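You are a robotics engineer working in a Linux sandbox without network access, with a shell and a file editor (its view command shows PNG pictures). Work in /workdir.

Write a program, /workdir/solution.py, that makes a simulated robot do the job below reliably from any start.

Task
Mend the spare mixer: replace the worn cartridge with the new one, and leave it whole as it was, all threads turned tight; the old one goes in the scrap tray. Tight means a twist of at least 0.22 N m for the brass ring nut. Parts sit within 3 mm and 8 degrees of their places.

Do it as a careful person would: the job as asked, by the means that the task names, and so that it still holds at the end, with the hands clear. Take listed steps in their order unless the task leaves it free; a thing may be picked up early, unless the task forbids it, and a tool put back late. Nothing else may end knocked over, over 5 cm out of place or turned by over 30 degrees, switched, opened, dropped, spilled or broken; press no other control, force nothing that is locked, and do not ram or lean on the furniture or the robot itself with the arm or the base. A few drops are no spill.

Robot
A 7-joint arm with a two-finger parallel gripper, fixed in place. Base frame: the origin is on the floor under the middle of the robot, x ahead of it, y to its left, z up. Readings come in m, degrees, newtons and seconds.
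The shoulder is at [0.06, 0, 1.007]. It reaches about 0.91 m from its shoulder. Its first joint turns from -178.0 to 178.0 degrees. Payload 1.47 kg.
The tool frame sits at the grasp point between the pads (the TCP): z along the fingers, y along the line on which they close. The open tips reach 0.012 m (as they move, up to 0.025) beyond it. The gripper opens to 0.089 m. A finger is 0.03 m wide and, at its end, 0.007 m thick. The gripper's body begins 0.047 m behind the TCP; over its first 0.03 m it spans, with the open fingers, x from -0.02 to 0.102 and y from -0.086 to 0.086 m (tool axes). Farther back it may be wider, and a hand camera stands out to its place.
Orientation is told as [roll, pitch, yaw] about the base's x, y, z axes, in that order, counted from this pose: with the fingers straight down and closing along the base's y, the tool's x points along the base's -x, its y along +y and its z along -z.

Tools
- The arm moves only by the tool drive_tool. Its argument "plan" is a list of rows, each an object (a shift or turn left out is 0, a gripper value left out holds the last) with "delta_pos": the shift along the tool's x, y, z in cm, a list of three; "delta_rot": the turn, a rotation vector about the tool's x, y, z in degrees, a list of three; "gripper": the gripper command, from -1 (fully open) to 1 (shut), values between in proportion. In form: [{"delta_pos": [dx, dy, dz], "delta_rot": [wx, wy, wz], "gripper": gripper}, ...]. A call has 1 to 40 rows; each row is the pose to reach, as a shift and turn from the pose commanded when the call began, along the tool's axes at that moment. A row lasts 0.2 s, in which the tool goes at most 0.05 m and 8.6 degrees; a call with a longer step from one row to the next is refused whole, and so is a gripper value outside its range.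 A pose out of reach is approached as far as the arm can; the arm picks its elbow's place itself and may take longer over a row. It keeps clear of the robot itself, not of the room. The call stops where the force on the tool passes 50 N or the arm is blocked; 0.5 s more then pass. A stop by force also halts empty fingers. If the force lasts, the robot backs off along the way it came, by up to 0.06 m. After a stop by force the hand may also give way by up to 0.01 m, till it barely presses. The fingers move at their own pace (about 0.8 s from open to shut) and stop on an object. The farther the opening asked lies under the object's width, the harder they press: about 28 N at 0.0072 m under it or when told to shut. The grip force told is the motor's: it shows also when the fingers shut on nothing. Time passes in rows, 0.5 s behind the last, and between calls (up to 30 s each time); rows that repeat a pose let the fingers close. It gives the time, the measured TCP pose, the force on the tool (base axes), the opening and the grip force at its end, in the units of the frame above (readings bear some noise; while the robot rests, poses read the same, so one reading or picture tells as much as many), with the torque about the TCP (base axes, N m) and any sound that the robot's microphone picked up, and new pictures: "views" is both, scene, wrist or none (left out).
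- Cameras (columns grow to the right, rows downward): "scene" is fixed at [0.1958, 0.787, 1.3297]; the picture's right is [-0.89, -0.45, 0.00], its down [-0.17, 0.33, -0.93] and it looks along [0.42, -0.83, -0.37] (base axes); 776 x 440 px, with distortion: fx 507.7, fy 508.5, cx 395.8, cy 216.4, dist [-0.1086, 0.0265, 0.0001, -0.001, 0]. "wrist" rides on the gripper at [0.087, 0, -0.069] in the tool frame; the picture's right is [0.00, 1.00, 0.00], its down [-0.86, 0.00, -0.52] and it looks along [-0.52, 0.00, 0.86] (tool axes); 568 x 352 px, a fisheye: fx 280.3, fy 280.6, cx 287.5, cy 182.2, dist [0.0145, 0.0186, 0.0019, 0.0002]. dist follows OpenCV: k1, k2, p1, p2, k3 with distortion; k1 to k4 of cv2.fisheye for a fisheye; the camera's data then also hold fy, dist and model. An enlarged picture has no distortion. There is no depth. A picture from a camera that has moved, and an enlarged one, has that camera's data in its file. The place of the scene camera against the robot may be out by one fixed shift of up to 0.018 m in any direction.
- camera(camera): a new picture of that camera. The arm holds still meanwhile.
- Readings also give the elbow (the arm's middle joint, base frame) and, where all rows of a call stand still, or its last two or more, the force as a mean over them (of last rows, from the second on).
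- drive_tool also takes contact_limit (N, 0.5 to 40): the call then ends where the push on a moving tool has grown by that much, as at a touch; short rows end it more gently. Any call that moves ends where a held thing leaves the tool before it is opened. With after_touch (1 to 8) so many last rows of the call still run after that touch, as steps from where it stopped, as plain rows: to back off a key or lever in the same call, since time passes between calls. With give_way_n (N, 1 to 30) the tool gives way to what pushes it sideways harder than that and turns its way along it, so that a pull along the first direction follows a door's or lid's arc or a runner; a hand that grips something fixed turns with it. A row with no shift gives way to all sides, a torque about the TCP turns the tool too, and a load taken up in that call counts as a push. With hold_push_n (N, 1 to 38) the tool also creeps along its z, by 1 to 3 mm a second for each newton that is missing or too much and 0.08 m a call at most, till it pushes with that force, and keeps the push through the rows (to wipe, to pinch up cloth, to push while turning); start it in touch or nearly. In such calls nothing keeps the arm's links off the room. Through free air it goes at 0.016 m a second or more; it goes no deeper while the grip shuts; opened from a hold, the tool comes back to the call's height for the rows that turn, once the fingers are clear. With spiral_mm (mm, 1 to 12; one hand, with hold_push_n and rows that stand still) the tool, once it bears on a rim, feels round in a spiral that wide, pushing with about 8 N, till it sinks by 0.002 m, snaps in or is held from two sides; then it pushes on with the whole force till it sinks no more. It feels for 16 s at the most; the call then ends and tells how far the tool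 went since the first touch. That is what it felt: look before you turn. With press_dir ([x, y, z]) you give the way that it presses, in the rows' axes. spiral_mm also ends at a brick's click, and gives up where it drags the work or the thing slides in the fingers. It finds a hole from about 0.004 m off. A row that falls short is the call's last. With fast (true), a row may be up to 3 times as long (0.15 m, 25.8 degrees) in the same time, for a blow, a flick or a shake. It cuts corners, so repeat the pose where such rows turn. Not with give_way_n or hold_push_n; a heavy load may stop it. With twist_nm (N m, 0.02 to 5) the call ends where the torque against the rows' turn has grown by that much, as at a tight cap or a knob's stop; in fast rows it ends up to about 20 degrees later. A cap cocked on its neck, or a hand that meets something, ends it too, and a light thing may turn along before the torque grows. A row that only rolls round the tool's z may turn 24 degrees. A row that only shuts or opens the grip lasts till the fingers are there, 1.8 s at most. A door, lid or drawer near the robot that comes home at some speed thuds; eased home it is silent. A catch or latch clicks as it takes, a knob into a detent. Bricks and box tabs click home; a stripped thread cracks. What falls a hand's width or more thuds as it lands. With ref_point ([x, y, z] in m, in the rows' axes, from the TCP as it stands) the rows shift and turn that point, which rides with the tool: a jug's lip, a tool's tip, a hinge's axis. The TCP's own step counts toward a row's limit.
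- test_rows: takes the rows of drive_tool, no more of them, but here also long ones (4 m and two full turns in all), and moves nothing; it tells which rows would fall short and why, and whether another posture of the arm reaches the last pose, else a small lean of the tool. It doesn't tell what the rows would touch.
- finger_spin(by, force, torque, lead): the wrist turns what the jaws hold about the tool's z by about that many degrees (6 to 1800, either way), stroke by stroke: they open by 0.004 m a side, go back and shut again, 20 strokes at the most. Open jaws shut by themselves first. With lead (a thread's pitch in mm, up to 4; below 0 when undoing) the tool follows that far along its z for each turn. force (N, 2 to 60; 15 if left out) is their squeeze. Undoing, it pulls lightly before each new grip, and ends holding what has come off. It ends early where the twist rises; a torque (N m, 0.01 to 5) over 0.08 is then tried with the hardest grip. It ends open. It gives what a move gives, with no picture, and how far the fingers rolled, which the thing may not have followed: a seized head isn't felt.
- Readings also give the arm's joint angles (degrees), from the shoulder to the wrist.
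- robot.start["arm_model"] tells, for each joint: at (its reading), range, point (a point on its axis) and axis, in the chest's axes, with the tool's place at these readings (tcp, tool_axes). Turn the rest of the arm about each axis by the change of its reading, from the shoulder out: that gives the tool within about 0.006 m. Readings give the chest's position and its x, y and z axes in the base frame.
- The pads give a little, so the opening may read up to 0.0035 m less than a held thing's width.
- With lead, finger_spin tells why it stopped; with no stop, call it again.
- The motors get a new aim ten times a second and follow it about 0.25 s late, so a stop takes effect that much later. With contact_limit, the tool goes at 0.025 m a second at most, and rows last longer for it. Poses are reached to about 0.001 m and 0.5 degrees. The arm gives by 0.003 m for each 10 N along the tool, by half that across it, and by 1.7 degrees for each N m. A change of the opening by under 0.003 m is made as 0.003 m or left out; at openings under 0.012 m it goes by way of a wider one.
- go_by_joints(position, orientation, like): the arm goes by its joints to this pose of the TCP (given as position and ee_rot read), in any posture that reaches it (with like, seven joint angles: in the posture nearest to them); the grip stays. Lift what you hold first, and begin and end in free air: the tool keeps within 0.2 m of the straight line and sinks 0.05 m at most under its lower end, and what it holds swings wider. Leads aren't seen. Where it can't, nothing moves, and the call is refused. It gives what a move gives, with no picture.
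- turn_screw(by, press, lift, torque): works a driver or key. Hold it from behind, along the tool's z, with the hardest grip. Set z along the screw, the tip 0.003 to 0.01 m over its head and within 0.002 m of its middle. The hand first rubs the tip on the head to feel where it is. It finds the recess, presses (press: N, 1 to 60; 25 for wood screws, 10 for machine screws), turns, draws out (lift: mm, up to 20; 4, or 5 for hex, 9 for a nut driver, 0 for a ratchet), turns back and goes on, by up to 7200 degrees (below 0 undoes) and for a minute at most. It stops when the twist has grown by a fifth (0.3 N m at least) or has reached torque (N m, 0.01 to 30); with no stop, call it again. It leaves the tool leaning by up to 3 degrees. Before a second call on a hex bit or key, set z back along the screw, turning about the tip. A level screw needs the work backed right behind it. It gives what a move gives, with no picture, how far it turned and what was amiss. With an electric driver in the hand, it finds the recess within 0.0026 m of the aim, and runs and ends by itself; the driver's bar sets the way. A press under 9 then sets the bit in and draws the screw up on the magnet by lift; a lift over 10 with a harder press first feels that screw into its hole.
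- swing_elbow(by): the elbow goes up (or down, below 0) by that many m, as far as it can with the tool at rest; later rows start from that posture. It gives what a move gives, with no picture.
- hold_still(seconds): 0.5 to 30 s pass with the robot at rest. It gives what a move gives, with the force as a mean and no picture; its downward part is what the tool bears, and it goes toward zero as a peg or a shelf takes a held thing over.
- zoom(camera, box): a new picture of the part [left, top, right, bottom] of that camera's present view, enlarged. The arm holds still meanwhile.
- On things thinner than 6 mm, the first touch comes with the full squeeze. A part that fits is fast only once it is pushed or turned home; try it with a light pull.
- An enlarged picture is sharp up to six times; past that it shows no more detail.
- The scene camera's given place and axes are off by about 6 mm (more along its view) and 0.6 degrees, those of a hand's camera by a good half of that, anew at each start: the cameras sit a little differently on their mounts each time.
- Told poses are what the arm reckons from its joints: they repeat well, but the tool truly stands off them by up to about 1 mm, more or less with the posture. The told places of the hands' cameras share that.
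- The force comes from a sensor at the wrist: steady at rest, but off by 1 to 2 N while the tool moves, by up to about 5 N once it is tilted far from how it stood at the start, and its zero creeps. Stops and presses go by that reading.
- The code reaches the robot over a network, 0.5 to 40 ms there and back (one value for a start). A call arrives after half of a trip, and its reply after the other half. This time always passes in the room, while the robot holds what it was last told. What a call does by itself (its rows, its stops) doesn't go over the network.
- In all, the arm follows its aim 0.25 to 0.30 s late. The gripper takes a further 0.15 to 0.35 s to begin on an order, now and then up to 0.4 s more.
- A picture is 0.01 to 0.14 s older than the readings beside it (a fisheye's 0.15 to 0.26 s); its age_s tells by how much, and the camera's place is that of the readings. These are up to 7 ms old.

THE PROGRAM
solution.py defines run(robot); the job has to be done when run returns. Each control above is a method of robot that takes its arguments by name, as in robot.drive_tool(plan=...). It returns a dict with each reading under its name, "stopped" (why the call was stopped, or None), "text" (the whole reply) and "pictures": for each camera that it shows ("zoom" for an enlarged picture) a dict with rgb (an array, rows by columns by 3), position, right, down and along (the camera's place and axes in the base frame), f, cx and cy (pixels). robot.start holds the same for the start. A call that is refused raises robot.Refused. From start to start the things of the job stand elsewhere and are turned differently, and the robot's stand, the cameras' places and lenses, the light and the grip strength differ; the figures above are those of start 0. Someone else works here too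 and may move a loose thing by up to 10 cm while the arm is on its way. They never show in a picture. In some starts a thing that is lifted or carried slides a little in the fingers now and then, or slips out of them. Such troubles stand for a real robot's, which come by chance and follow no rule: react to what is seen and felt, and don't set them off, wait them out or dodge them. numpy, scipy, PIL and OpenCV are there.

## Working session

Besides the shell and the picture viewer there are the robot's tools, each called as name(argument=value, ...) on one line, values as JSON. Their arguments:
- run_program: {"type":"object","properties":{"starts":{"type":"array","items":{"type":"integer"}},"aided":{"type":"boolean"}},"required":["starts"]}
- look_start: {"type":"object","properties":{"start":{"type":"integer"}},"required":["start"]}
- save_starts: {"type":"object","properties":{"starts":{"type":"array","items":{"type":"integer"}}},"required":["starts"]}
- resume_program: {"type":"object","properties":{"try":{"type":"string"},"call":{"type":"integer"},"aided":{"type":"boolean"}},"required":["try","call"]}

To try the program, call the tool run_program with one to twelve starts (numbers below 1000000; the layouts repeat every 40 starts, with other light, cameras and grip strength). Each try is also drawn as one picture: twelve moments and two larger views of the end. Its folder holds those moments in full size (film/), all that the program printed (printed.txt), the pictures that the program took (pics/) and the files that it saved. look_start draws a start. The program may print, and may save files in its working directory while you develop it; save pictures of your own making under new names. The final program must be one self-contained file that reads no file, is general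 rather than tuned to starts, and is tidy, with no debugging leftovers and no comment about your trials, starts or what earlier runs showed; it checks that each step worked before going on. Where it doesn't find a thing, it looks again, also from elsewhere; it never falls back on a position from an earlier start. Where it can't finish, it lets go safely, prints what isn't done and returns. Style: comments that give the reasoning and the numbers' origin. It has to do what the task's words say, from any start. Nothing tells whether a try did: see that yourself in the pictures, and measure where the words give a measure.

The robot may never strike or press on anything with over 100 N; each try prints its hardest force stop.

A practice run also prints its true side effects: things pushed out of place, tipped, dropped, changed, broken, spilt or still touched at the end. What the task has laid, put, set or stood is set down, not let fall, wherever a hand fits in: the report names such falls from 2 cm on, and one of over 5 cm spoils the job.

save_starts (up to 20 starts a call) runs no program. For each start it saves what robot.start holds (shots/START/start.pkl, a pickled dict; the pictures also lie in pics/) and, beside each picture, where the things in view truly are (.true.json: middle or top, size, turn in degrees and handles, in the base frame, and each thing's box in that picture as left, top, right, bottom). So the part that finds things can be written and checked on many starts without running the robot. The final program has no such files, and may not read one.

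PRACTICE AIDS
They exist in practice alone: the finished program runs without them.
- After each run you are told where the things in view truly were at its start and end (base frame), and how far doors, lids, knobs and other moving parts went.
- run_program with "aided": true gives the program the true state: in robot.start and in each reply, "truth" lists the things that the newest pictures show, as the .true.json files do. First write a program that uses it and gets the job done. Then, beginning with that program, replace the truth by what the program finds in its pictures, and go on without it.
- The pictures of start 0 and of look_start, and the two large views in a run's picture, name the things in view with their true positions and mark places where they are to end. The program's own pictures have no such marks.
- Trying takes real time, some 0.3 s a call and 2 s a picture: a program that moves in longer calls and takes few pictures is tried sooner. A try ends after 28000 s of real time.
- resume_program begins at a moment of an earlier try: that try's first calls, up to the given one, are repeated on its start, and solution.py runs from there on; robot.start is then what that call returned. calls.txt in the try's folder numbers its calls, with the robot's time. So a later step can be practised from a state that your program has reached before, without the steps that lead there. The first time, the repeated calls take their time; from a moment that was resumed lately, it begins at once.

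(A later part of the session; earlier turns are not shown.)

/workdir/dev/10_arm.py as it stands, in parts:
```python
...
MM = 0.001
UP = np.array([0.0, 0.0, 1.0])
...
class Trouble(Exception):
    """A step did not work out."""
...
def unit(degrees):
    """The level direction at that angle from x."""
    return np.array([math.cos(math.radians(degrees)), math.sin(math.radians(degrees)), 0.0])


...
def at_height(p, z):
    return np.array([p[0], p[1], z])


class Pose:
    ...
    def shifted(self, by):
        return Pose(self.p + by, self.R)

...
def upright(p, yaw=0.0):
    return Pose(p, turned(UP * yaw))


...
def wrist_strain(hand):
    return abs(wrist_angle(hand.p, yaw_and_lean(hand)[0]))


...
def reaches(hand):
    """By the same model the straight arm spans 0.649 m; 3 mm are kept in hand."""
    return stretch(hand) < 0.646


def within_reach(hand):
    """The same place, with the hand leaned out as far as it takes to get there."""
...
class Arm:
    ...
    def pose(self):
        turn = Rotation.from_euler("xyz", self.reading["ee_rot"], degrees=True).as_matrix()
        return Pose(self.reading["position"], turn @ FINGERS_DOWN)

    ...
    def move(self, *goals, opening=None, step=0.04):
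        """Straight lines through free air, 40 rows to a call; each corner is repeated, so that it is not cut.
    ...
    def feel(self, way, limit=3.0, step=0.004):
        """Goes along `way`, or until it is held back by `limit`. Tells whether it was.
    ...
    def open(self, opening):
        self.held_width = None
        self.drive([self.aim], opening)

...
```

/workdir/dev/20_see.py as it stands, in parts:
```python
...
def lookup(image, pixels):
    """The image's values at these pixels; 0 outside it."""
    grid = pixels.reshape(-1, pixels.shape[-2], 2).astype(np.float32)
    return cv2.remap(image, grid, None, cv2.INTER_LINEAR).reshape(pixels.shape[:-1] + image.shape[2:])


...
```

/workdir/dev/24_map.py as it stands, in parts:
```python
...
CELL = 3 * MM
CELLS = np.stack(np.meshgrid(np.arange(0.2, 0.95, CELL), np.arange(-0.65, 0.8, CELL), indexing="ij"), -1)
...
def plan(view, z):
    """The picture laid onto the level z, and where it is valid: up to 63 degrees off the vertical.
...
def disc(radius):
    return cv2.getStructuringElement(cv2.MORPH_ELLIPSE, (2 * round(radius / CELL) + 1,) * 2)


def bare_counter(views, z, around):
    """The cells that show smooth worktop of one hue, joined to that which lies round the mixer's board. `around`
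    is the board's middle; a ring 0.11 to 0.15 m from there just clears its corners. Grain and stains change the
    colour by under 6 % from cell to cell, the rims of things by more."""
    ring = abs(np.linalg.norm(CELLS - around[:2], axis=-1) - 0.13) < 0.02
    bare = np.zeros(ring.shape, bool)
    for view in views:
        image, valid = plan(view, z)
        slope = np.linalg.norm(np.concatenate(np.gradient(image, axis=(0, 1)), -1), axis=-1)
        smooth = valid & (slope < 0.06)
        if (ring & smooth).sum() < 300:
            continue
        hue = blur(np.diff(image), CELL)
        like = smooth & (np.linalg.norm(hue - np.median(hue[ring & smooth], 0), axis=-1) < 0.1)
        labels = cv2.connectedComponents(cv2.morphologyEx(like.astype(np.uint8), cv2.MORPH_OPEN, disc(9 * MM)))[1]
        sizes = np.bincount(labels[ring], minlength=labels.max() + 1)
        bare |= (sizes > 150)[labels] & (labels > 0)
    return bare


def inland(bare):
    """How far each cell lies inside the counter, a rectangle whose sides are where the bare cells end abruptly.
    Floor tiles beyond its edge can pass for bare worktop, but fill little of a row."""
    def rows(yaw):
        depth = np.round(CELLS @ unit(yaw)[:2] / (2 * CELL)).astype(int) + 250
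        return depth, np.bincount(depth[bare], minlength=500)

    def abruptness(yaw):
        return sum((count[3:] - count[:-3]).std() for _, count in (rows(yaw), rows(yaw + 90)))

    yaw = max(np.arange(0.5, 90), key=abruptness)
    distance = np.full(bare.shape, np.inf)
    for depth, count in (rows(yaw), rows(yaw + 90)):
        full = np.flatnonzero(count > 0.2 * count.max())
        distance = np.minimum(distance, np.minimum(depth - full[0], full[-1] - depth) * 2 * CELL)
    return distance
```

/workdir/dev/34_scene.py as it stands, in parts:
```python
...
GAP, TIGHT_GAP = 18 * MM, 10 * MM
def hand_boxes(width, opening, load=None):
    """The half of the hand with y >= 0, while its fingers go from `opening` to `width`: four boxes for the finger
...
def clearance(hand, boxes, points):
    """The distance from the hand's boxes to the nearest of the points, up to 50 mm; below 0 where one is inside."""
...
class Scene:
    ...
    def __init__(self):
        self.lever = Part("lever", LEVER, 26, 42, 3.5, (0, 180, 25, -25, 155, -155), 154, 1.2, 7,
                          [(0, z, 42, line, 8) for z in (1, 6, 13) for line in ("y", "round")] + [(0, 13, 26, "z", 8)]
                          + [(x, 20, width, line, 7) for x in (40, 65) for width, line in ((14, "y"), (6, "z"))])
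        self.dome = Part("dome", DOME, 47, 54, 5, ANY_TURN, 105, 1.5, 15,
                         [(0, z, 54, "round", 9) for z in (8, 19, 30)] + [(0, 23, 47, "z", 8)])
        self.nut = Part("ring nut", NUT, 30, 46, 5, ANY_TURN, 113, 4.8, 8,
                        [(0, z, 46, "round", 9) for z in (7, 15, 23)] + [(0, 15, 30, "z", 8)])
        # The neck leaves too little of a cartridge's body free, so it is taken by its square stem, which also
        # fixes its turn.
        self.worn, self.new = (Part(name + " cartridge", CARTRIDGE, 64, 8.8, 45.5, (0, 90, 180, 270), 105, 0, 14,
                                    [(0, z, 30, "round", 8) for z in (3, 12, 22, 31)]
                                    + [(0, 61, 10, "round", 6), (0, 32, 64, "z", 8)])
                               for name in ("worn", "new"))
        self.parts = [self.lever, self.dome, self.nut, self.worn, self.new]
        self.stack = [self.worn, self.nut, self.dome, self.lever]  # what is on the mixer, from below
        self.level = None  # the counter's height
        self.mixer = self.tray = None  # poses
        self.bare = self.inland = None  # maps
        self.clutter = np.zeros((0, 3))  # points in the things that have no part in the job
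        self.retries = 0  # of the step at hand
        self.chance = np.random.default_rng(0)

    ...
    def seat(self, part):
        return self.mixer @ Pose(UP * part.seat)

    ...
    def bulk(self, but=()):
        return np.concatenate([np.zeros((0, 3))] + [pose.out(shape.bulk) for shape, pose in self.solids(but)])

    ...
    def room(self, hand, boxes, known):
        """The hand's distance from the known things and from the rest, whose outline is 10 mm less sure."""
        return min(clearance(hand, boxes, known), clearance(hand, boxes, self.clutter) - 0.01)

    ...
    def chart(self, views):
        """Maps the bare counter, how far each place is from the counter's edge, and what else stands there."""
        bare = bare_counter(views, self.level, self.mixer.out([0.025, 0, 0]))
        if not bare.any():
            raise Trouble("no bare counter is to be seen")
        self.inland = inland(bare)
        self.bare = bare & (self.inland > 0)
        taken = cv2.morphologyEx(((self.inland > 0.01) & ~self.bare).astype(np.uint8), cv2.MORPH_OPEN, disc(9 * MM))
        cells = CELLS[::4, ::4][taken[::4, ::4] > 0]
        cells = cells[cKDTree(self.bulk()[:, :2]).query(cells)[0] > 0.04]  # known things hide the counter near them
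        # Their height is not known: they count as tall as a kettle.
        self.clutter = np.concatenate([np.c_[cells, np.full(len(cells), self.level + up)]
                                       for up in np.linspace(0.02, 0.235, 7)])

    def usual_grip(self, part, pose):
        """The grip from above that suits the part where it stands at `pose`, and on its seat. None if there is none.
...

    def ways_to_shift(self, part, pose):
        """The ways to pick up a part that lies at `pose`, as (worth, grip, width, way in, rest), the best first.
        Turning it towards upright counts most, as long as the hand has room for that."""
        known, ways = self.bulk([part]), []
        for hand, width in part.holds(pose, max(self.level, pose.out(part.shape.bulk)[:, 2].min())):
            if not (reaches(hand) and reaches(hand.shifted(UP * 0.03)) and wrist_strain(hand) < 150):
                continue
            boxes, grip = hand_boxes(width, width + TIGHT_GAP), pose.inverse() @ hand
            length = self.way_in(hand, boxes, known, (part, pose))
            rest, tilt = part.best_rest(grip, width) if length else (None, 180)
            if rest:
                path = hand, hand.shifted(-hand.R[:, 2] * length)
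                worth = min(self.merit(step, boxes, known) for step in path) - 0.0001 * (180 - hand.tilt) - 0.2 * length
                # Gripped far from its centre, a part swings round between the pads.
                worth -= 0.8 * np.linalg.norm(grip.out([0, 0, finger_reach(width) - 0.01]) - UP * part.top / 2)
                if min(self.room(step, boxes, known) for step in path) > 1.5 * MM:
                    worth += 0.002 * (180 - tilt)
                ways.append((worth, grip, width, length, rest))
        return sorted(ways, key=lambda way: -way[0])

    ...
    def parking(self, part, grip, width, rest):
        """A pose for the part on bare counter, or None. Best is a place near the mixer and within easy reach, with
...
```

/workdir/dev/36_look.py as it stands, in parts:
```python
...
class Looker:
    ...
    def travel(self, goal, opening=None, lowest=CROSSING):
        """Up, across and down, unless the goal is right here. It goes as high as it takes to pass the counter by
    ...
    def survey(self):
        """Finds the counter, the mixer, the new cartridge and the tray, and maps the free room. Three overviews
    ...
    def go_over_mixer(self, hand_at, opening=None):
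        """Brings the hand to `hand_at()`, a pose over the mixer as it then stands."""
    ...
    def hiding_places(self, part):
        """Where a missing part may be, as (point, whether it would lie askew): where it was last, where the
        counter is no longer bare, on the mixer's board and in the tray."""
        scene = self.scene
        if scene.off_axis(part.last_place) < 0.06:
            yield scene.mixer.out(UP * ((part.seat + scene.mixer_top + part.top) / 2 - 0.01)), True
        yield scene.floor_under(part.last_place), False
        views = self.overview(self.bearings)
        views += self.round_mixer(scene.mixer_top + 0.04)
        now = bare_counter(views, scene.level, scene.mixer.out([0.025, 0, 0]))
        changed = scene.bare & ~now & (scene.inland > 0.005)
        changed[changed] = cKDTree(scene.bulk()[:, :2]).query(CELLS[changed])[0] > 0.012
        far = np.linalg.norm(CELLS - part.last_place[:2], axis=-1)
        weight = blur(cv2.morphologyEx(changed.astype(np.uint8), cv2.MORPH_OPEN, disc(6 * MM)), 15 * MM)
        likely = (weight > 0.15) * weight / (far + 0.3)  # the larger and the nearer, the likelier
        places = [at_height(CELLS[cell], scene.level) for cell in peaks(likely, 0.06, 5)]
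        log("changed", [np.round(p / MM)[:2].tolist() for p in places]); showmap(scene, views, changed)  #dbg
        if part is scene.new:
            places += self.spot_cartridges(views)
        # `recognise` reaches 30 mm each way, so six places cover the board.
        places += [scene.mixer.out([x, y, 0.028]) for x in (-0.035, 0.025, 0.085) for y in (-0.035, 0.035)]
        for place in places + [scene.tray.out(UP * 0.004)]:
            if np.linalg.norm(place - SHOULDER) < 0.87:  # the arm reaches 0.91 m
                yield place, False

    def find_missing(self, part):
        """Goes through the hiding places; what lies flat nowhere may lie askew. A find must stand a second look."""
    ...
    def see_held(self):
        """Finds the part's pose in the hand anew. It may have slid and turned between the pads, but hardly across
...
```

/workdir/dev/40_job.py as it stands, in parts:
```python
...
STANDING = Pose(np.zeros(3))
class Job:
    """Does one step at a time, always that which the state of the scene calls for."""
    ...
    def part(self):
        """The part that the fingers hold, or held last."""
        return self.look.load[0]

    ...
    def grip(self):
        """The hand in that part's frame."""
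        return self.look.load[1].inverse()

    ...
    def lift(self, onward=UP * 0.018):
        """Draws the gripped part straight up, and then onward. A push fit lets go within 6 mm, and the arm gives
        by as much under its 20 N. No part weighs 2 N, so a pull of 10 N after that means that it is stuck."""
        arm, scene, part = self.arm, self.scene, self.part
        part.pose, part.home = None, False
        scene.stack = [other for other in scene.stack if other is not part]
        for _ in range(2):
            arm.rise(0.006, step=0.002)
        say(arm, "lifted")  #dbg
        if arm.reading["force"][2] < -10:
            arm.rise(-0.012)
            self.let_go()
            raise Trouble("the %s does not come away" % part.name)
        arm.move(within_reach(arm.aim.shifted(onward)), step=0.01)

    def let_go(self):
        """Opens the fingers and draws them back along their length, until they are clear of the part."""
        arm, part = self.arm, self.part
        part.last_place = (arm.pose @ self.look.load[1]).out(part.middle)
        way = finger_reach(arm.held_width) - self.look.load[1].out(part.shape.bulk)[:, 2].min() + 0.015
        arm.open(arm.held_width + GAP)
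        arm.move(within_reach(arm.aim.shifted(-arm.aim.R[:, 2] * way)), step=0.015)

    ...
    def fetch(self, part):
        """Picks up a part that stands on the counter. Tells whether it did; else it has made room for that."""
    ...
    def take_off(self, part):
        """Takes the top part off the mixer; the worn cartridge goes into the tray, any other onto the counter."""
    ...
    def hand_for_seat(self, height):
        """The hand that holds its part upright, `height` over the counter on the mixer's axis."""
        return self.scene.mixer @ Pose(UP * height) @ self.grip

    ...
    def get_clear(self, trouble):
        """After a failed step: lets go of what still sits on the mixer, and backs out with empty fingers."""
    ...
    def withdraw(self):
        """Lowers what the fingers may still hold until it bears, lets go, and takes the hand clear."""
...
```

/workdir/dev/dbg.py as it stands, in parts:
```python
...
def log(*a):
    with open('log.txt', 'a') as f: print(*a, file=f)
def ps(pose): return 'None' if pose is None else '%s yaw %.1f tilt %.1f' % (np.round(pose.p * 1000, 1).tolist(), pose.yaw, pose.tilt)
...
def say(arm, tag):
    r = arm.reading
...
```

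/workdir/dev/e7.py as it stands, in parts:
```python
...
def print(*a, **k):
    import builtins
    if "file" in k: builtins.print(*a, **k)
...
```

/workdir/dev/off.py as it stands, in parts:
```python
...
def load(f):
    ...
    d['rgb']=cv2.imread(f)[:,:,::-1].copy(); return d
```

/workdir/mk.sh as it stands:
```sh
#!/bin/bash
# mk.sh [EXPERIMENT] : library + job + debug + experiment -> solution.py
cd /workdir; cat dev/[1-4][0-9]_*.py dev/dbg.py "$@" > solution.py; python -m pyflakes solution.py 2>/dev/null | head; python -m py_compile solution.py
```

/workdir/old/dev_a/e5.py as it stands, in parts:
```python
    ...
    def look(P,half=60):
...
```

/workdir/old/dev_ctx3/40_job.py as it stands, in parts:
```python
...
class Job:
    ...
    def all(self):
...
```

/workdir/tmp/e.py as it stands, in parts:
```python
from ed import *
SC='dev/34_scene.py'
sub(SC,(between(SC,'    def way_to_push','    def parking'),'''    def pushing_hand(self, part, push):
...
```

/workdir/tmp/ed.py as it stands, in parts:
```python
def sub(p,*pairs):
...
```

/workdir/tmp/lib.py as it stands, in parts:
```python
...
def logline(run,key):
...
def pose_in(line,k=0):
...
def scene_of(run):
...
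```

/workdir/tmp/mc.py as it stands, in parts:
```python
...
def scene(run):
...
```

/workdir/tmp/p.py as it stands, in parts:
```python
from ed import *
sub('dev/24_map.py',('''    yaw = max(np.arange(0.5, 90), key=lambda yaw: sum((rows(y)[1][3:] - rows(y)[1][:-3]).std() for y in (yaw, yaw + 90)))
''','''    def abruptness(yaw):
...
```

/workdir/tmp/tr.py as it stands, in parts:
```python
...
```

View /workdir/tmp/g.jpg

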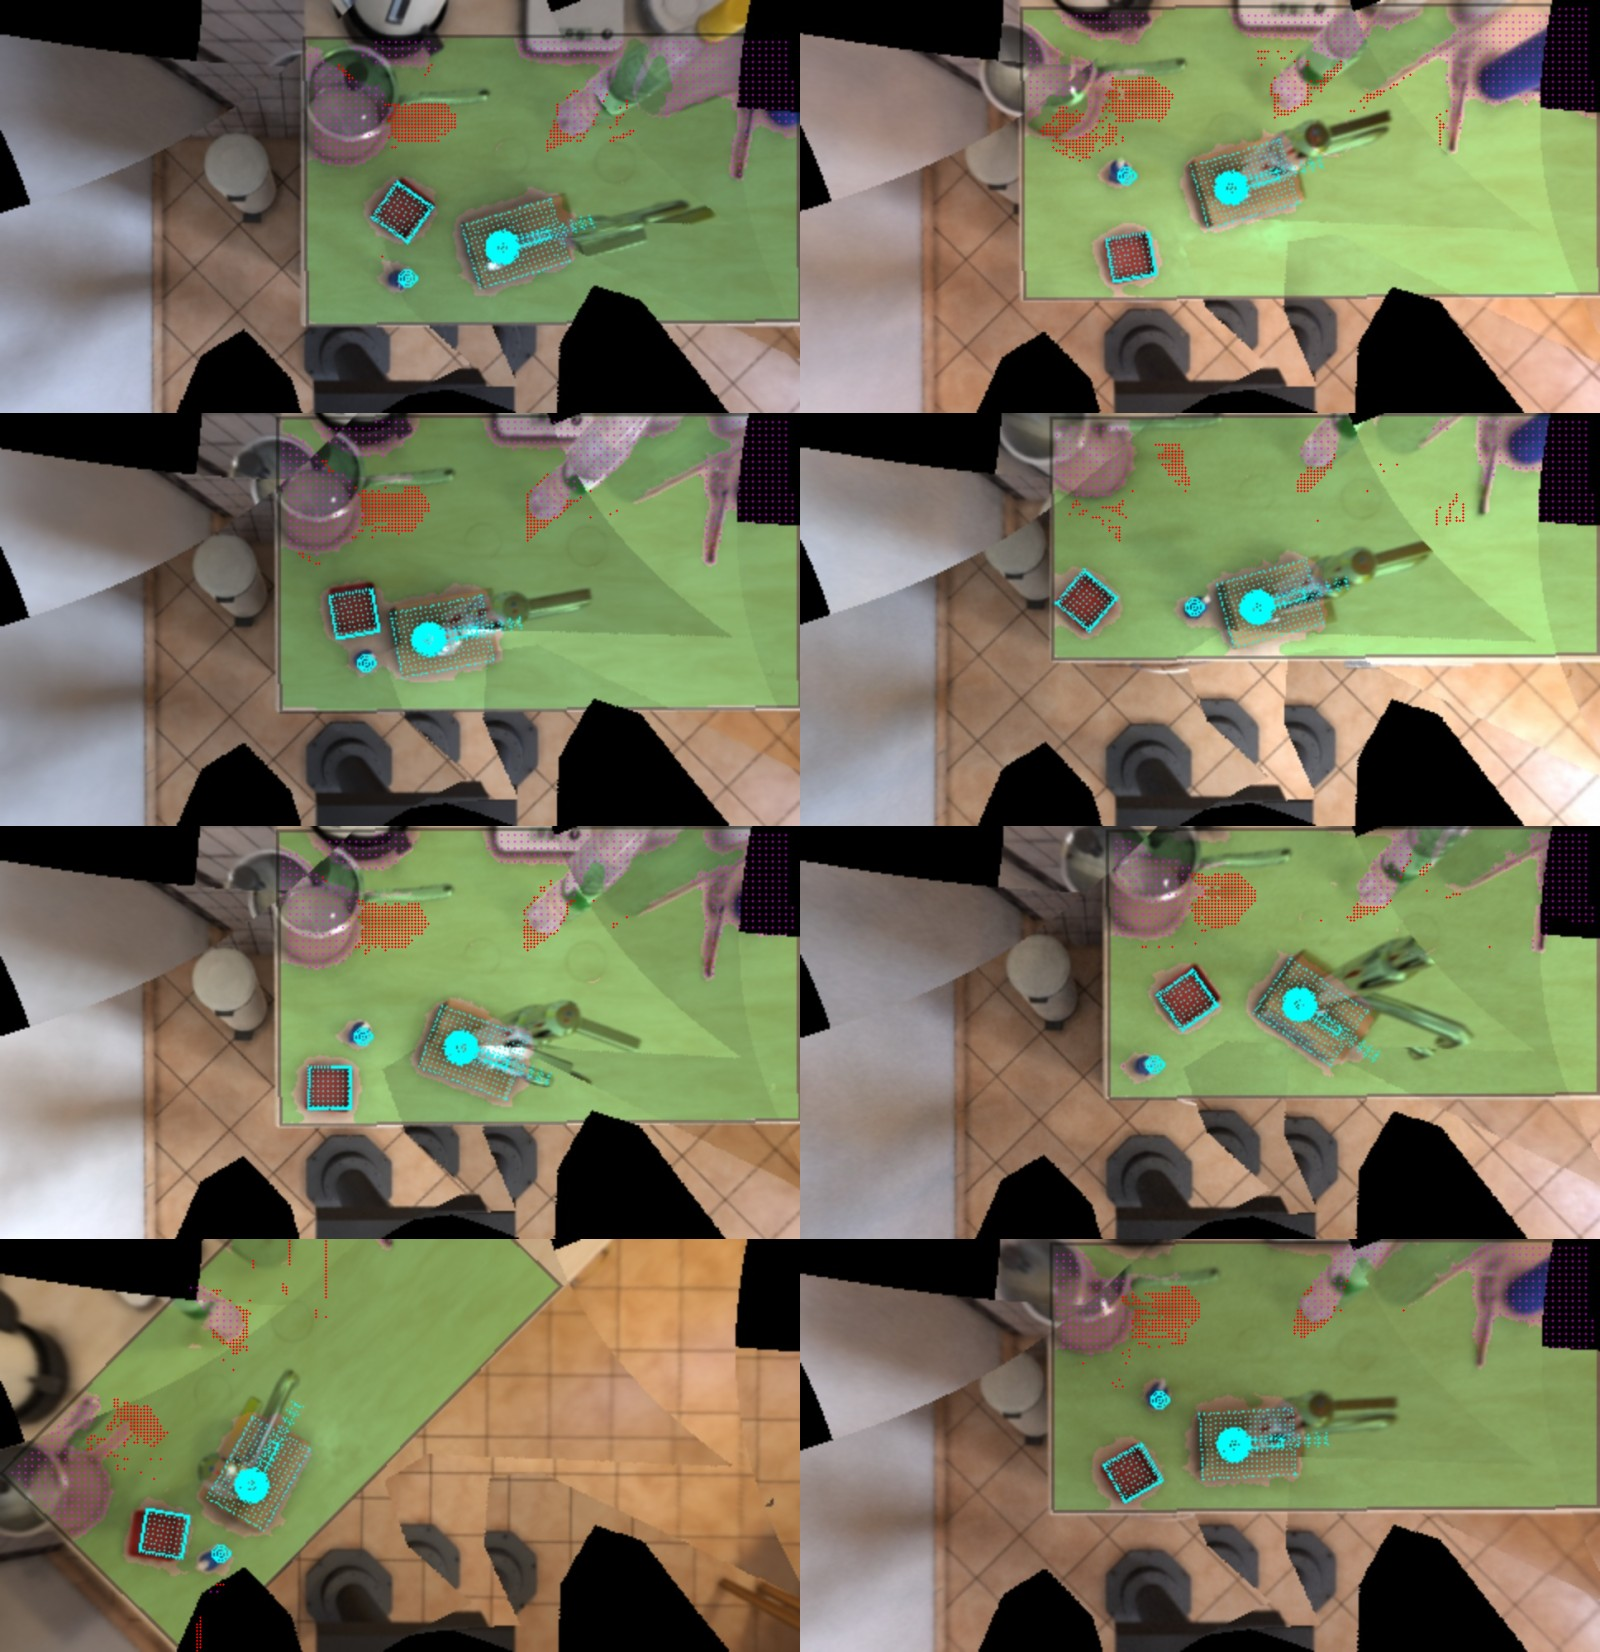

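```bash
cd /workdir; cp -r dev old/dev_ctx8; cat tmp/ed.py; cat > tmp/p1.py <<'E'
from ed import *
sub('dev/24_map.py',
('''def bare_counter(views, z, around):
    """The cells that show smooth worktop of one hue, joined to that which lies round the mixer's board. `around`
    is the board's middle; a ring 0.11 to 0.15 m from there just clears its corners. Grain and stains change the
    colour by under 6 % from cell to cell, the rims of things by more."""
    ring = abs(np.linalg.norm(CELLS - around[:2], axis=-1) - 0.13) < 0.02
    bare = np.zeros(ring.shape, bool)
    for view in views:
''','''def bare_counter(views, z, around):
    """For each view, the cells that show smooth worktop of one hue, joined to that which lies round the mixer's
    board. `around` is the board's middle; a ring 0.11 to 0.15 m from there just clears its corners. Grain and stains
    change the colour by under 6 % from cell to cell, the rims of things by more."""
    ring = abs(np.linalg.norm(CELLS - around[:2], axis=-1) - 0.13) < 0.02
    masks = np.zeros((len(views), *ring.shape), bool)
    for view, bare in zip(views, masks):
'''),
('''        bare |= (sizes > 150)[labels] & (labels > 0)
    return bare
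''','''        bare |= (sizes > 150)[labels] & (labels > 0)
    return masks


def overhangs(views, masks, bare, z):
    """Points over the bare counter that hide it in two views or more, and let it show in none: a pan's handle, say.
    Above 0.12 m the views overlap too little to tell."""
    layers = [np.dstack([mask, mask.any() & plan(view, z)[1] & bare & ~mask]).astype(np.float32)
              for view, mask in zip(views, masks)]
    points = []
    for height in z + np.linspace(0.03, 0.12, 7):
        votes = 0
        for view, layer in zip(views, layers):
            camera = view.camera.p
            behind = camera[:2] + (CELLS - camera[:2]) * (camera[2] - z) / (camera[2] - height)
            votes += lookup(layer, ((behind - CELLS[0, 0]) / CELL)[..., ::-1])
        solid = (bare & (votes[..., 0] < 0.5) & (votes[..., 1] > 1.5)).astype(np.uint8)
        cells = CELLS[::2, ::2][cv2.morphologyEx(solid, cv2.MORPH_OPEN, disc(3 * MM))[::2, ::2] > 0]
        points.append(np.c_[cells, np.full(len(cells), height)])
    return np.concatenate(points)
'''))
sub('dev/34_scene.py',
('''        self.clutter = np.zeros((0, 3))  # points in the things that have no part in the job
''','''        self.clutter = np.zeros((0, 3))  # points in the things that have no part in the job
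        self.overhangs = np.zeros((0, 3))  # those of them that a part can get under
'''),
('''        bare = bare_counter(views, self.level, self.mixer.out([0.025, 0, 0]))
        if not bare.any():
            raise Trouble("no bare counter is to be seen")
        self.inland = inland(bare)
        self.bare = bare & (self.inland > 0)
''','''        masks = bare_counter(views, self.level, self.mixer.out([0.025, 0, 0]))
        if not masks.any():
            raise Trouble("no bare counter is to be seen")
        self.inland = inland(masks.any(0))
        self.bare = masks.any(0) & (self.inland > 0)
'''),
('''        cells = cells[cKDTree(self.bulk()[:, :2]).query(cells)[0] > 0.04]  # known things hide the counter near them
        # Their height is not known: they count as tall as a kettle.
        self.clutter = np.concatenate([np.c_[cells, np.full(len(cells), self.level + up)]
                                       for up in np.linspace(0.02, 0.235, 7)])
''','''        # The height of what stands there is not known: it counts as tall as a kettle.
        standing = np.concatenate([np.c_[cells, np.full(len(cells), self.level + up)]
                                   for up in np.linspace(0.02, 0.235, 7)])
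        known = cKDTree(self.bulk()[:, :2])  # Known things hide the counter up to 40 mm from them.
        standing, self.overhangs = (points[known.query(points[:, :2])[0] > 0.04]
                                    for points in (standing, overhangs(views, masks, self.bare, self.level)))
        self.clutter = np.r_[standing, self.overhangs]
'''),
('''    def ways_to_shift(self, part, pose):
''','''    def way_out(self, part, pose, hand, width):
        """The shortest level way that takes a part just off the counter 10 mm clear of all overhangs, which it would
        hook on its way up. It is nil where there is no need for one, or no room."""
        own, known, boxes = pose.out(part.shape.bulk), self.bulk([part]), hand_boxes(width, width)
        overhangs_near = cKDTree(np.r_[self.overhangs[self.overhangs[:, 2] > own[:, 2].min(), :2], [[9, 9]]])
        others = cKDTree(np.r_[known, self.clutter[self.clutter[:, 2] < own[:, 2].max()]])
        for way in [unit(towards) * length for length in np.arange(0, 0.11, 0.02) for towards in range(0, 360, 30)]:
            if overhangs_near.query((own + way)[:, :2])[0].min() > 0.01:
                if not way.any() or all(others.query(own + way * s)[0].min() > 0.008 and reaches(hand.shifted(way * s))
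                                        and self.room(hand.shifted(way * s), boxes, known) > 0 for s in (0.5, 1)):
                    return way
        return np.zeros(3)

    def ways_to_shift(self, part, pose):
'''))
sub('dev/36_look.py',
('''        now = bare_counter(views, scene.level, scene.mixer.out([0.025, 0, 0]))
''','''        now = bare_counter(views, scene.level, scene.mixer.out([0.025, 0, 0])).any(0)
'''))
sub('dev/40_job.py',
('''        arm, scene, part = self.arm, self.scene, self.part
        part.pose, part.home = None, False
''','''        arm, scene, part = self.arm, self.scene, self.part
        loose = part not in scene.stack
        part.pose, part.home = None, False
'''),
('''            raise Trouble("the %s does not come away" % part.name)
''','''            raise Trouble("the %s does not come away" % part.name)
        aside = scene.way_out(part, arm.aim @ self.look.load[1], arm.aim, arm.held_width) * loose
        if aside.any():
            log("aside", np.round(aside / MM))  #dbg
            arm.feel(aside)
'''))
E
python tmp/p1.py; ./mk.sh; cat > tmp/oh.py <<'E'
from lib import *
import time
ims=[]
for r in sorted(glob.glob('runs/05[014]_start*')):
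    r=os.path.basename(r)
    try: sc,vs=scene_of(r)
    except Exception as e: print(r,'ERR',e); continue
    l=[x for x in logline(r,'see new cartridge') if 'None' not in x]
    sc.new.pose=pose_in(l[0]); 
    tr=[x for x in logline(r,'see tray')]
    if tr: sc.tray=pose_in(tr[0])
    out=[]
    full=sc.clutter.copy()
    for cl in (full[:len(full)-len(sc.overhangs)],full):
        sc.clutter=cl; sc.stack=[sc.worn,sc.nut,sc.dome,sc.lever]
        for p in (sc.lever,sc.dome,sc.nut): p.pose=None
        o=[]
        for p in (sc.lever,sc.dome,sc.nut):
            g=sc.usual_grip(p,sc.seat(p)) if p is not sc.nut else p.grip(0); sc.stack.pop()
            p.pose=sc.parking(p,g,p.width,STANDING); o.append(np.round(p.pose.p[:2]*1000).astype(int).tolist() if p.pose else None)
        sc.stack=[]
        g=sc.usual_grip(sc.new,sc.new.pose)
        h=g and sc.new.pose@g
        o.append(g and round(sc.room(h,hand_boxes(sc.new.width,sc.new.width+GAP),sc.bulk([sc.new]))*1000))
        out.append(o)
    w=g and sc.way_out(sc.new,sc.new.pose.shifted(UP*0.012),h.shifted(UP*0.012),sc.new.width)
    print(r,len(sc.overhangs),out[0],'' if out[0]==out[1] else out[1],w if w is not None and w.any() else '',flush=True)
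E
time python tmp/oh.py
```

```text
def sub(p,*pairs):
    s=open(p).read()
    for a,b in pairs:
        assert s.count(a)==1,(p,a,s.count(a))
        s=s.replace(a,b)
    open(p,'w').write(s)
def between(p,a,b):
    s=open(p).read(); return s[s.index(a):s.index(b,s.index(a))]
050_start121 79 [[641, -167], [641, 190], [578, -104], 34]  
050_start122 386 [[599, -251], [599, 148], [704, 43], 25] [[599, -251], [704, -20], [662, -188], 12] 
050_start123 484 [[599, 64], [557, -335], [662, 1], 40] [[557, -356], [578, 43], [620, -293], 30] 
050_start124 ERR list index out of range
050_start125 476 [[557, -230], [704, 64], [515, 127], 32] [[557, -230], [536, -356], [515, 127], 32] 
050_start126 996 [[578, 127], [536, -293], [662, 64], 40] [[557, 127], [536, -293], [494, -398], 40] 
050_start127 408 [[641, 85], [599, -251], [662, 1], 40] [[599, 85], [641, -230], [662, 22], 40] 
050_start128 319 [[641, 148], [599, -251], [578, -356], 40] [[599, -251], [620, 148], [536, -188], 40] 
050_start129 476 [[599, -293], [536, 64], [662, -230], 40]  
050_start130 510 [[641, -62], [515, -335], [578, 64], 40] [[536, -335], [557, 64], [494, -419], 32] 
051_start131 472 [[599, -251], [641, -167], [536, -335], 40] [[599, -251], [536, -335], [515, 64], 40] 
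051_start132 169 [[641, -188], [599, 274], [578, 127], 27]  
051_start133 590 [[473, -188], [578, -230], [494, -314], 36] [[515, -230], [557, -335], [473, -419], 35] 
051_start134 589 [[641, 106], [599, -251], [641, 190], 40] [[620, 64], [599, -251], [557, 22], 39] 
051_start135 187 [[641, -125], [599, -230], [704, -41], 40] [[641, -125], [599, -293], [704, -20], 40] 
051_start136 529 [[641, 85], [578, -293], [536, -209], 40]  
051_start137 547 [[599, -272], [683, 85], [662, -209], 34] [[599, -272], [557, 85], [662, -209], 34] 
051_start138 199 [[599, -20], [599, -377], [557, -104], 40]  
051_start139 466 [[557, -272], [662, 85], [536, 127], 23] [[557, -272], [536, 127], [662, 1], 22] 
051_start140 201 [[641, 64], [599, -293], [599, 1], 28] [[641, 64], [599, -293], [599, 1], 27] 
051_start141 61 [[641, -209], [578, 148], [599, -377], 23]  
051_start164 359 [[599, 43], [578, -314], [536, 1], 32]  
054_start142 667 [[557, -188], [557, -293], [662, 148], 24] [[557, -188], [557, -293], [515, -104], None] 
054_start143 440 [[578, -230], [662, 43], [683, -62], 34] [[578, -230], [683, -41], [494, -188], 34] 
054_start144 238 [[641, 169], [683, 85], [599, -272], 33] [[662, 106], [620, 169], [704, 22], 33] 
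054_start145 511 [[578, -251], [662, 64], [641, -146], 40] [[578, -251], [599, 85], [557, -356], 28] 
054_start146 434 [[599, -335], [557, 22], [704, 1], None] [[599, -335], [557, 22], [557, -419], None] 
054_start147 259 [[641, 169], [536, 190], [704, 127], None]  
054_start148 357 [[599, -251], [683, -188], [704, 64], 34] [[599, -251], [683, -188], [557, -335], 29] 
054_start149 815 [[557, -209], [536, 127], [641, 148], 31] [[557, -209], [536, 127], [557, -314], 31] 
054_start150 415 [[641, -41], [515, -356], [494, -461], 40] [[515, -356], [620, -62], [452, -293], 40] 
054_start151 265 [[536, -377], [620, -335], [494, -62], 27]  
054_start152 285 [[620, -146], [662, -62], [599, -251], 40] [[620, -146], [599, -251], [662, -20], 25] 
054_start153 356 [[620, 85], [599, -272], [557, -125], 40]  
real	3m26.606s
user	3m21.244s
sys	0m4.377s
```

```bash
cd /workdir; for s in 142 146 147; do echo == $s; grep -E 'see new|rib|shift|TROUBLE|grip new' runs/054_start$s/log.txt | cut -c1-170; done; cat > tmp/oh2.py <<'E'
from lib import *
for r in ['054_start142','054_start146','054_start147','050_start122']:
    sc,vs=scene_of(r)
    l=logline(r,'  rib'); sc.new.pose=pose_in(l[-1]); sc.tray=pose_in(logline(r,'see tray')[0]); sc.stack=[]
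    p=sc.new; boxes=hand_boxes(p.width,p.width+GAP); known=sc.bulk([p])
    print(r,ps(p.pose))
    for t in p.turns:
        g=p.grip(t); h=p.pose@g
        print('  ',t,round(clearance(h,boxes,known)*1000),round(clearance(h,boxes,sc.clutter[:len(sc.clutter)-len(sc.overhangs)])*1000),round(clearance(h,boxes,sc.overhangs)*1000),round(wrist_strain(h)),round(wrist_strain(sc.seat(p)@g)))
E
python tmp/oh2.py
```

```text
== 142
see new cartridge [630.1, 218.8, 865.9] yaw 33.4 tilt 0.0 0.71
  rib [0.56, 0.12, 0.0, 0.0] [630.1, 218.8, 865.9] yaw -148.2 tilt 0.0
   grip new cartridge t 245.2 [630.3, 218.6, 934.9] F [0.2, -0.1, -0.3] M [0.02, 0.01, -0.01] o 0.0091 28.0   J [23, 29, -2, 83, 1, 68, 78]
== 146
see new cartridge [509.8, 179.0, 865.8] yaw 31.3 tilt 0.0 0.56
  rib [0.5, 0.1, 0.0, -0.02] [509.8, 179.0, 865.8] yaw -59.6 tilt 0.0
shift new cartridge [ 1. -1. 33.] 0.425 w 30 hand [508.4, 170.9, 911.1] yaw -100.0 tilt 150.0 in 0.03 to tilt 0 hand tilt 150
   grip new cartridge t 238.2 [508.6, 170.3, 911.9] F [-1.6, -0.1, 0.4] M [0.03, -0.16, -0.09] o 0.03 27.7   J [14, 0, -3, 131, 41, 45, 82]
see new cartridge [517.3, -40.9, 865.8] yaw -89.4 tilt 0.0 0.67
  rib [0.0, 0.0, -0.02, -0.04] [517.3, -40.9, 865.8] yaw 0.6 tilt 0.0
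see new cartridge [517.1, -40.8, 865.8] yaw -90.1 tilt 0.0 0.64
  rib [0.65, 0.01, -0.04, -0.06] [517.1, -40.8, 865.8] yaw -90.3 tilt 0.0
   grip new cartridge t 280.7 [517.9, -41.6, 935.4] F [-0.3, 0.2, -0.2] M [-0.02, -0.05, 0.0] o 0.0092 27.9   J [5, 0, -10, 122, 0, 58, -5]
== 147
see new cartridge [371.3, 406.0, 865.3] yaw -9.8 tilt 0.0 0.67
  rib [0.2, 0.0, 0.0, -0.1] [371.3, 406.0, 865.3] yaw 75.1 tilt 0.0
see new cartridge [371.1, 406.0, 865.3] yaw -10.6 tilt 0.0 0.59
  rib [0.16, 0.02, 0.0, -0.08] [371.1, 406.0, 865.3] yaw 78.4 tilt 0.0
see new cartridge [371.1, 406.1, 865.3] yaw -11.8 tilt 0.0 0.58
  rib [0.55, 0.18, 0.03, -0.13] [371.1, 406.1, 865.3] yaw -103.4 tilt 0.0
   grip new cartridge t 269.1 [371.0, 405.9, 935.6] F [-0.2, 0.1, 0.1] M [-0.01, 0.01, 0.01] o 0.0091 28.1   J [26, 11, 28, 110, -6, 60, -20]
054_start142 [630.1, 218.8, 865.9] yaw -148.2 tilt 0.0
   0 50 -5 7 11 104
   90 50 34 -4 101 166
   180 50 41 28 169 76
   270 50 34 -4 79 14
054_start146 [517.1, -40.8, 865.8] yaw -90.3 tilt 0.0
   0 39 50 50 95 66
   90 40 50 50 175 156
   180 39 50 50 85 114
   270 30 50 50 5 24
054_start147 [371.1, 406.1, 865.3] yaw -103.4 tilt 0.0
   0 50 0 30 24 113
   90 45 -13 35 114 157
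   180 50 0 30 156 67
   270 18 4 35 66 23
050_start122 [676.9, 148.9, 865.8] yaw -175.5 tilt 0.0
   0 45 29 22 9 92
   90 50 35 1 81 178
   180 45 35 7 171 88
   270 50 34 1 99 2
```

```bash
cd /workdir; cat tmp/tr.py | head -20; ls shots | head -50 | tr '\n' ' '; python - <<'E'
import json,glob
f=sorted(glob.glob('/workdir/shots/22/pics/*.true.json') or glob.glob('/workdir/shots/*/pics/*.true.json'))[0]
d=json.load(open(f)); 
for t in (d if isinstance(d,list) else d.get('things',d)): print(t)
E
cat > tmp/oh3.py <<'E'
from lib import *
for r in ['054_start142','054_start150','050_start122']:
    sc,vs=scene_of(r)
    for z in np.unique(sc.overhangs[:,2]):
        p=sc.overhangs[(sc.overhangs[:,2]==z)&(sc.overhangs[:,1]>-0.08)]
        if len(p): print(r,round((z-sc.level)*1000),len(p),np.round(p.min(0)[:2]*1000),np.round(p.max(0)[:2]*1000))
E
python tmp/oh3.py
```

```text
import pickle, json, numpy as np
def truth(s):
    T={}
    for c in ['scene','wrist']:
        for t in json.load(open(f'/workdir/shots/{s}/pics/000_{c}.true.json'))['things']:
            T[t['name']]=t
    return T
if __name__=='__main__':
  for s in range(40):
    d=pickle.load(open(f'shots/{s}/start.pkl','rb'))
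    T=truth(s)
    g=lambda n:(T[n].get('centre',T[n].get('top')),T[n]['yaw']) if n in T else None
    print(s,np.round(d['position'],2),'dome',g('chrome dome'),'new',g('new cartridge'),'tray',g('mixer scrap'),[k for k in T if k not in('chrome dome','new cartridge','mixer scrap','spare mixer','mixer lever','scrap tray')], T['spare mixer']['size']==[0.228,0.12,0.126])
0 1 10 11 12 13 14 15 16 17 18 19 2 20 21 22 23 24 25 26 27 28 29 3 30 31 32 33 34 35 36 37 38 39 4 5 6 7 8 9 {'name': 'spare mixer', 'centre': [0.621, -0.035, 0.928], 'size': [0.228, 0.12, 0.126], 'yaw': -74.0, 'tilt': 0, 'foot_top_z': [0.865, 0.991], 'box': [353, 288, 511, 385]}
{'name': 'new cartridge', 'centre': [0.629, 0.22, 0.897], 'size': [0.03, 0.033, 0.064], 'yaw': -149.0, 'tilt': 0, 'foot_top_z': [0.865, 0.929], 'box': [335, 274, 353, 310]}
{'name': 'chrome dome', 'centre': [0.606, 0.017, 0.994], 'size': [0.053, 0.053, 0.047], 'yaw': -74.0, 'tilt': 0, 'foot_top_z': [0.97, 1.017], 'box': [390, 257, 426, 294]}
{'name': 'mixer lever', 'centre': [0.615, -0.015, 1.032], 'size': [0.109, 0.042, 0.026], 'yaw': -74.0, 'tilt': 0, 'foot_top_z': [1.019, 1.045], 'box': [394, 237, 462, 260]}
{'name': 'mixer scrap', 'top': [0.479, 0.2, 0.869], 'size': [0.074, 0.074], 'yaw': -168.0}
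{'name': 'scrap tray', 'centre': [0.479, 0.2, 0.876], 'size': [0.08, 0.08, 0.022], 'yaw': -168.0, 'tilt': 0, 'foot_top_z': [0.865, 0.887], 'box': [245, 308, 310, 346]}
054_start142 30 68 [704. -68.] [806. 364.]
054_start142 45 76 [692. -62.] [794. 346.]
054_start142 60 102 [680. -80.] [788. 334.]
054_start142 75 102 [680. -80.] [776. 328.]
054_start142 90 95 [674. -80.] [776. 316.]
054_start142 105 82 [668. -80.] [776. 304.]
054_start142 120 61 [662. -80.] [776. 292.]
054_start150 30 30 [746.  -8.] [830. 184.]
054_start150 45 67 [728. -14.] [818. 172.]
054_start150 60 74 [722. -26.] [740.  94.]
054_start150 75 60 [710. -26.] [728.  88.]
054_start150 90 40 [704.   4.] [722.  82.]
054_start150 105 29 [698.   4.] [710.  88.]
054_start150 120 24 [692.   4.] [698.  76.]
050_start122 30 20 [854.  94.] [860. 160.]
050_start122 45 42 [830.  82.] [848. 184.]
050_start122 60 65 [812.  70.] [836. 178.]
050_start122 75 79 [794.  70.] [824. 190.]
050_start122 90 66 [776.  76.] [812. 196.]
050_start122 105 28 [770.  82.] [794. 184.]
050_start122 120 11 [614.  94.] [782. 166.]
```

```bash
cd /workdir; sed -i 's/np.linspace(0.03, 0.12, 7):/np.linspace(0.03, 0.105, 6):/; s/Above 0.12 m the views overlap too little to tell./Higher than about 0.1 m, the views overlap too little to tell./' dev/24_map.py; ./mk.sh; grep -nE 'lever' runs/054_start150/log.txt | cut -c1-190; cat dev/e9.py; cat tmp/ev.sh
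```

```text
15:STEP taking off the lever 50.9
18:   grip lever t 65.8 [498.7, -111.3, 1047.2] F [0.4, 0.0, 0.5] M [0.0, 0.06, 0.01] o 0.0417 28.1   J [-4, -5, -10, 110, -1, 76, 60]
20:   set down lever, off by -0.1 t 78.6 [641.1, -40.8, 893.1] F [0.7, 0.3, 0.2] M [-0.05, 0.02, 0.01] o 0.0417 27.8 stopped in row 11:  J [-2, 25, -2, 96, 1, 59, -5]
170:STEP putting on the lever 853.9
172:see lever [641.7, -30.8, 866.3] yaw 7.3 tilt 0.0 0.09
174:see lever [650.0, -19.7, 866.3] yaw 21.6 tilt 0.0 0.1
175:   TROUBLE the lever does not stand where it did t 867.4 [641.3, -41.1, 932.3] F [0.1, -0.7, 1.0] M [0.11, 0.0, 0.01] o 0.0888 0.1   J [-10, 23, 7, 92, -3, 64, 122]
176:STEP finding the lever 871.8
182:recognise lever [641. -41. 866.] False [661.4, 6.4, 866.1] yaw -154.8 tilt 0.5 0.34
190:recognise lever [668.   4. 866.] False [661.3, 6.7, 865.7] yaw 16.9 tilt 0.2 0.68
195:STEP putting on the lever 957.9
198:see lever [661.1, 6.3, 866.3] yaw 16.8 tilt 0.0 0.74
200:   grip lever t 984.7 [661.0, 6.8, 893.3] F [-0.3, -0.9, 0.7] M [0.16, -0.02, 0.03] o 0.0417 27.8   J [9, 30, -11, 90, 6, 62, -20]
204:see held lever [-2.3  0.1 -0.5] [  0.  -12.7  -0. ] 0.64
208:STEP fastening the lever 1011.7
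213:home lever 0.0


# practice only: falsifies the believed place of the mixer, tray or new cartridge, as if it had been moved
def run(robot):
    job = Job(robot)
    rng = np.random.default_rng(int(abs(robot.start["position"][0] * 1e4 + robot.start["joint angles"][6] * 10) + robot.start["pictures"]["wrist"]["rgb"].sum()))
    plain, seen = Job.next_step, set()
    def moved(pose):
        return upright(pose.p + unit(rng.uniform(0, 360)) * rng.uniform(0.02, 0.1), pose.yaw + rng.uniform(-30, 30))
    def next_step(self):
        step, scene = plain(self), self.scene
        if step and step[0] not in seen:
            seen.add(step[0])
            if step[0].split()[0] in ("taking", "putting", "fastening", "checking") and rng.random() < 0.35:
                was, scene.mixer = scene.mixer, moved(scene.mixer)
                log("FAKE mixer", ps(was), "->", ps(scene.mixer))
            if step[0] in ("taking off the worn cartridge", "checking the work") and rng.random() < 0.7:
                was, scene.tray = scene.tray, moved(scene.tray)
                log("FAKE tray", ps(was), "->", ps(scene.tray))
            if step[0] == "putting on the new cartridge":
                was, scene.new.pose = scene.new.pose, moved(scene.new.pose)
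                log("FAKE new", ps(was), "->", ps(scene.new.pose))
        return step
    Job.next_step = next_step
    stuck = job.work()
    print("not done, stuck at " + stuck if stuck else "done")
    job.withdraw()
#!/bin/bash
# ev.sh RUNDIR : compact events
grep -v "^    match\|settle\|crossing\|^[a-z_ ]*: \|seems\|stroke\|lifted\|see mixer\|^chest\|^joints" /workdir/runs/$1/log.txt | sed -E 's/ F \[.*\] o / o /; s/ t [0-9.]+ / /; s/stopped in row [0-9]+: *//' | cut -c1-170
```

```bash
cd /workdir; cat > dev/e11.py <<'E'


# practice only: slides the lever under the pan's handle, then lets the job take it from there
def run(robot):
    job = Job(robot)
    scene, arm, look = job.scene, job.arm, job.look
    look.survey()
    over = scene.overhangs[abs(scene.overhangs[:, 2] - scene.level - 0.075) < 0.001]
    tree = cKDTree(over)
    over = over[[len(n) > 25 for n in tree.query_ball_point(over, 0.03)]]
    tip = over[over[:, 1] > over[:, 1].max() - 0.12]
    tip = tip[tip[:, 1] < tip[:, 1].min() + 0.03].mean(0)
    log("handle tip", np.round(tip / MM))
    plain = Job.park
    def park(self):
        Job.park = plain
        place = upright(at_height(tip - [0.06, 0.0, 0], scene.level), 8)
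        hand = place @ self.grip
        look.travel(within_reach(hand.shifted([-0.07, -0.02, 0.04])))
        arm.move(hand.shifted([-0.07, -0.02, 0.006]))
        arm.feel(np.array([0.07, 0.02, 0]))
        arm.feel(-UP * 0.012)
        self.let_go()
        self.part.pose = place
    Job.park = park
    job.take_off(scene.lever)
    for _ in range(4):
        log("FETCH")
        try:
            if not scene.lever.pose:
                look.find_missing(scene.lever)
            if job.fetch(scene.lever):
                look.go_over_mixer(lambda: job.hand_for_seat(scene.mixer_top + 0.022))
                look.see_held()
                job.park()
                break
        except Trouble as t:
            log("TROUBLE", t); job.get_clear(t)
    job.withdraw()
E
./mk.sh dev/e11.py
```

```text
(no output)
```

run_program(starts=[150,143,145])

```text
start 150: the program ran to its end; ended at 166 s after 95 calls; force stops 0; side effects: none; picture: runs/055_start150/film.png
truly, at the start (base frame, m): spare mixer middle [0.514, -0.163, 0.928], turned -73.0 degrees; new cartridge middle [0.439, 0.076, 0.897], turned 38.0 degrees; chrome dome middle [0.498, -0.112, 0.994], turned -73.0 degrees; mixer lever middle [0.508, -0.144, 1.032], turned -73.0 degrees; mixer scrap top [0.561, 0.071, 0.869], turned -129.0 degrees
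truly, at the end (base frame, m): spare mixer middle [0.514, -0.163, 0.928], turned -73.0 degrees; new cartridge middle [0.439, 0.076, 0.897], turned 38.0 degrees; chrome dome middle [0.498, -0.112, 0.994], turned -73.0 degrees; mixer lever middle [0.544, -0.394, 0.878], turned -30.0 degrees; worn cartridge middle [0.496, -0.112, 1.002], turned -73.0 degrees; mixer scrap top [0.561, 0.071, 0.869], turned -129.0 degrees; water bottle cap middle [0.73, -0.24, 1.075], turned -90.0 degrees; water bottle middle [0.73, -0.24, 0.971], turned -90.0 degrees
truly, parts that move: kettle switch turns from 0 (shut) to 14 (open) degrees: 0 at the start, 0 to 0 on the way, 0 at the end; kettle lid turns from 0 (shut) to 82 (open) degrees: -0 at the start, -0 to -0 on the way, -0 at the end; kitchen scale tare button slides from 0 (shut) to 2 (open) mm: -0 at the start, -0 to -0 on the way, -0 at the end

start 143: the program ran to its end; ended at 174 s after 99 calls; force stops 0; side effects: none; picture: runs/055_start143/film.png
truly, at the start (base frame, m): spare mixer middle [0.547, -0.031, 0.928], turned -80.0 degrees; new cartridge middle [0.494, 0.141, 0.897], turned -57.0 degrees; chrome dome middle [0.537, 0.022, 0.994], turned -80.0 degrees; mixer lever middle [0.543, -0.011, 1.032], turned -80.0 degrees; mixer scrap top [0.585, 0.159, 0.869], turned -172.0 degrees; scrap tray middle [0.585, 0.159, 0.876], turned -172.0 degrees
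truly, at the end (base frame, m): spare mixer middle [0.547, -0.031, 0.928], turned -80.0 degrees; new cartridge middle [0.494, 0.141, 0.897], turned -57.0 degrees; chrome dome middle [0.537, 0.022, 0.994], turned -80.0 degrees; mixer lever middle [0.556, -0.264, 0.878], turned -90.0 degrees; worn cartridge middle [0.536, 0.022, 1.002], turned -80.0 degrees; mixer scrap top [0.585, 0.159, 0.869], turned -172.0 degrees; water bottle cap middle [0.78, -0.19, 1.075], turned -90.0 degrees; water bottle middle [0.78, -0.19, 0.971], turned -90.0 degrees
truly, parts that move: kettle switch turns from 0 (shut) to 14 (open) degrees: 0 at the start, 0 to 0 on the way, 0 at the end; kettle lid turns from 0 (shut) to 82 (open) degrees: -0 at the start, -0 to -0 on the way, -0 at the end; kitchen scale tare button slides from 0 (shut) to 2 (open) mm: -0 at the start, -0 to -0 on the way, -0 at the end

start 145: the program ran to its end; ended at 173 s after 95 calls; force stops 0; side effects: none; picture: runs/055_start145/film.png
truly, at the start (base frame, m): spare mixer middle [0.527, -0.087, 0.928], turned -110.0 degrees; new cartridge middle [0.567, 0.151, 0.897], turned -137.0 degrees; chrome dome middle [0.546, -0.037, 0.994], turned -110.0 degrees; mixer lever middle [0.534, -0.068, 1.032], turned -110.0 degrees; mixer scrap top [0.471, 0.204, 0.869], turned -4.0 degrees; scrap tray middle [0.471, 0.204, 0.876], turned -4.0 degrees
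truly, at the end (base frame, m): spare mixer middle [0.527, -0.087, 0.928], turned -111.0 degrees; new cartridge middle [0.567, 0.151, 0.897], turned -137.0 degrees; brass ring nut middle [0.546, -0.037, 0.993], turned -110.0 degrees; chrome dome middle [0.546, -0.037, 0.994], turned -111.0 degrees; mixer lever middle [0.611, -0.252, 0.878], turned 0.0 degrees; worn cartridge middle [0.544, -0.036, 1.002], turned -111.0 degrees; mixer scrap top [0.471, 0.204, 0.869], turned -4.0 degrees; water bottle cap middle [0.78, -0.19, 1.075], turned -90.0 degrees; water bottle middle [0.78, -0.19, 0.971], turned -90.0 degrees
truly, parts that move: kettle switch turns from 0 (shut) to 14 (open) degrees: 0 at the start, 0 to 0 on the way, 0 at the end; kitchen scale tare button slides from 0 (shut) to 2 (open) mm: -0 at the start, -0 to -0 on the way, -0 at the end; kettle lid turns from 0 (shut) to 82 (open) degrees: -0 at the start, -0 to -0 on the way, -0 at the end; dishwasher program dial turns from 0 (shut) to 240 (open) degrees: 0 at the start, 0 to 0 on the way, 0 at the end
```

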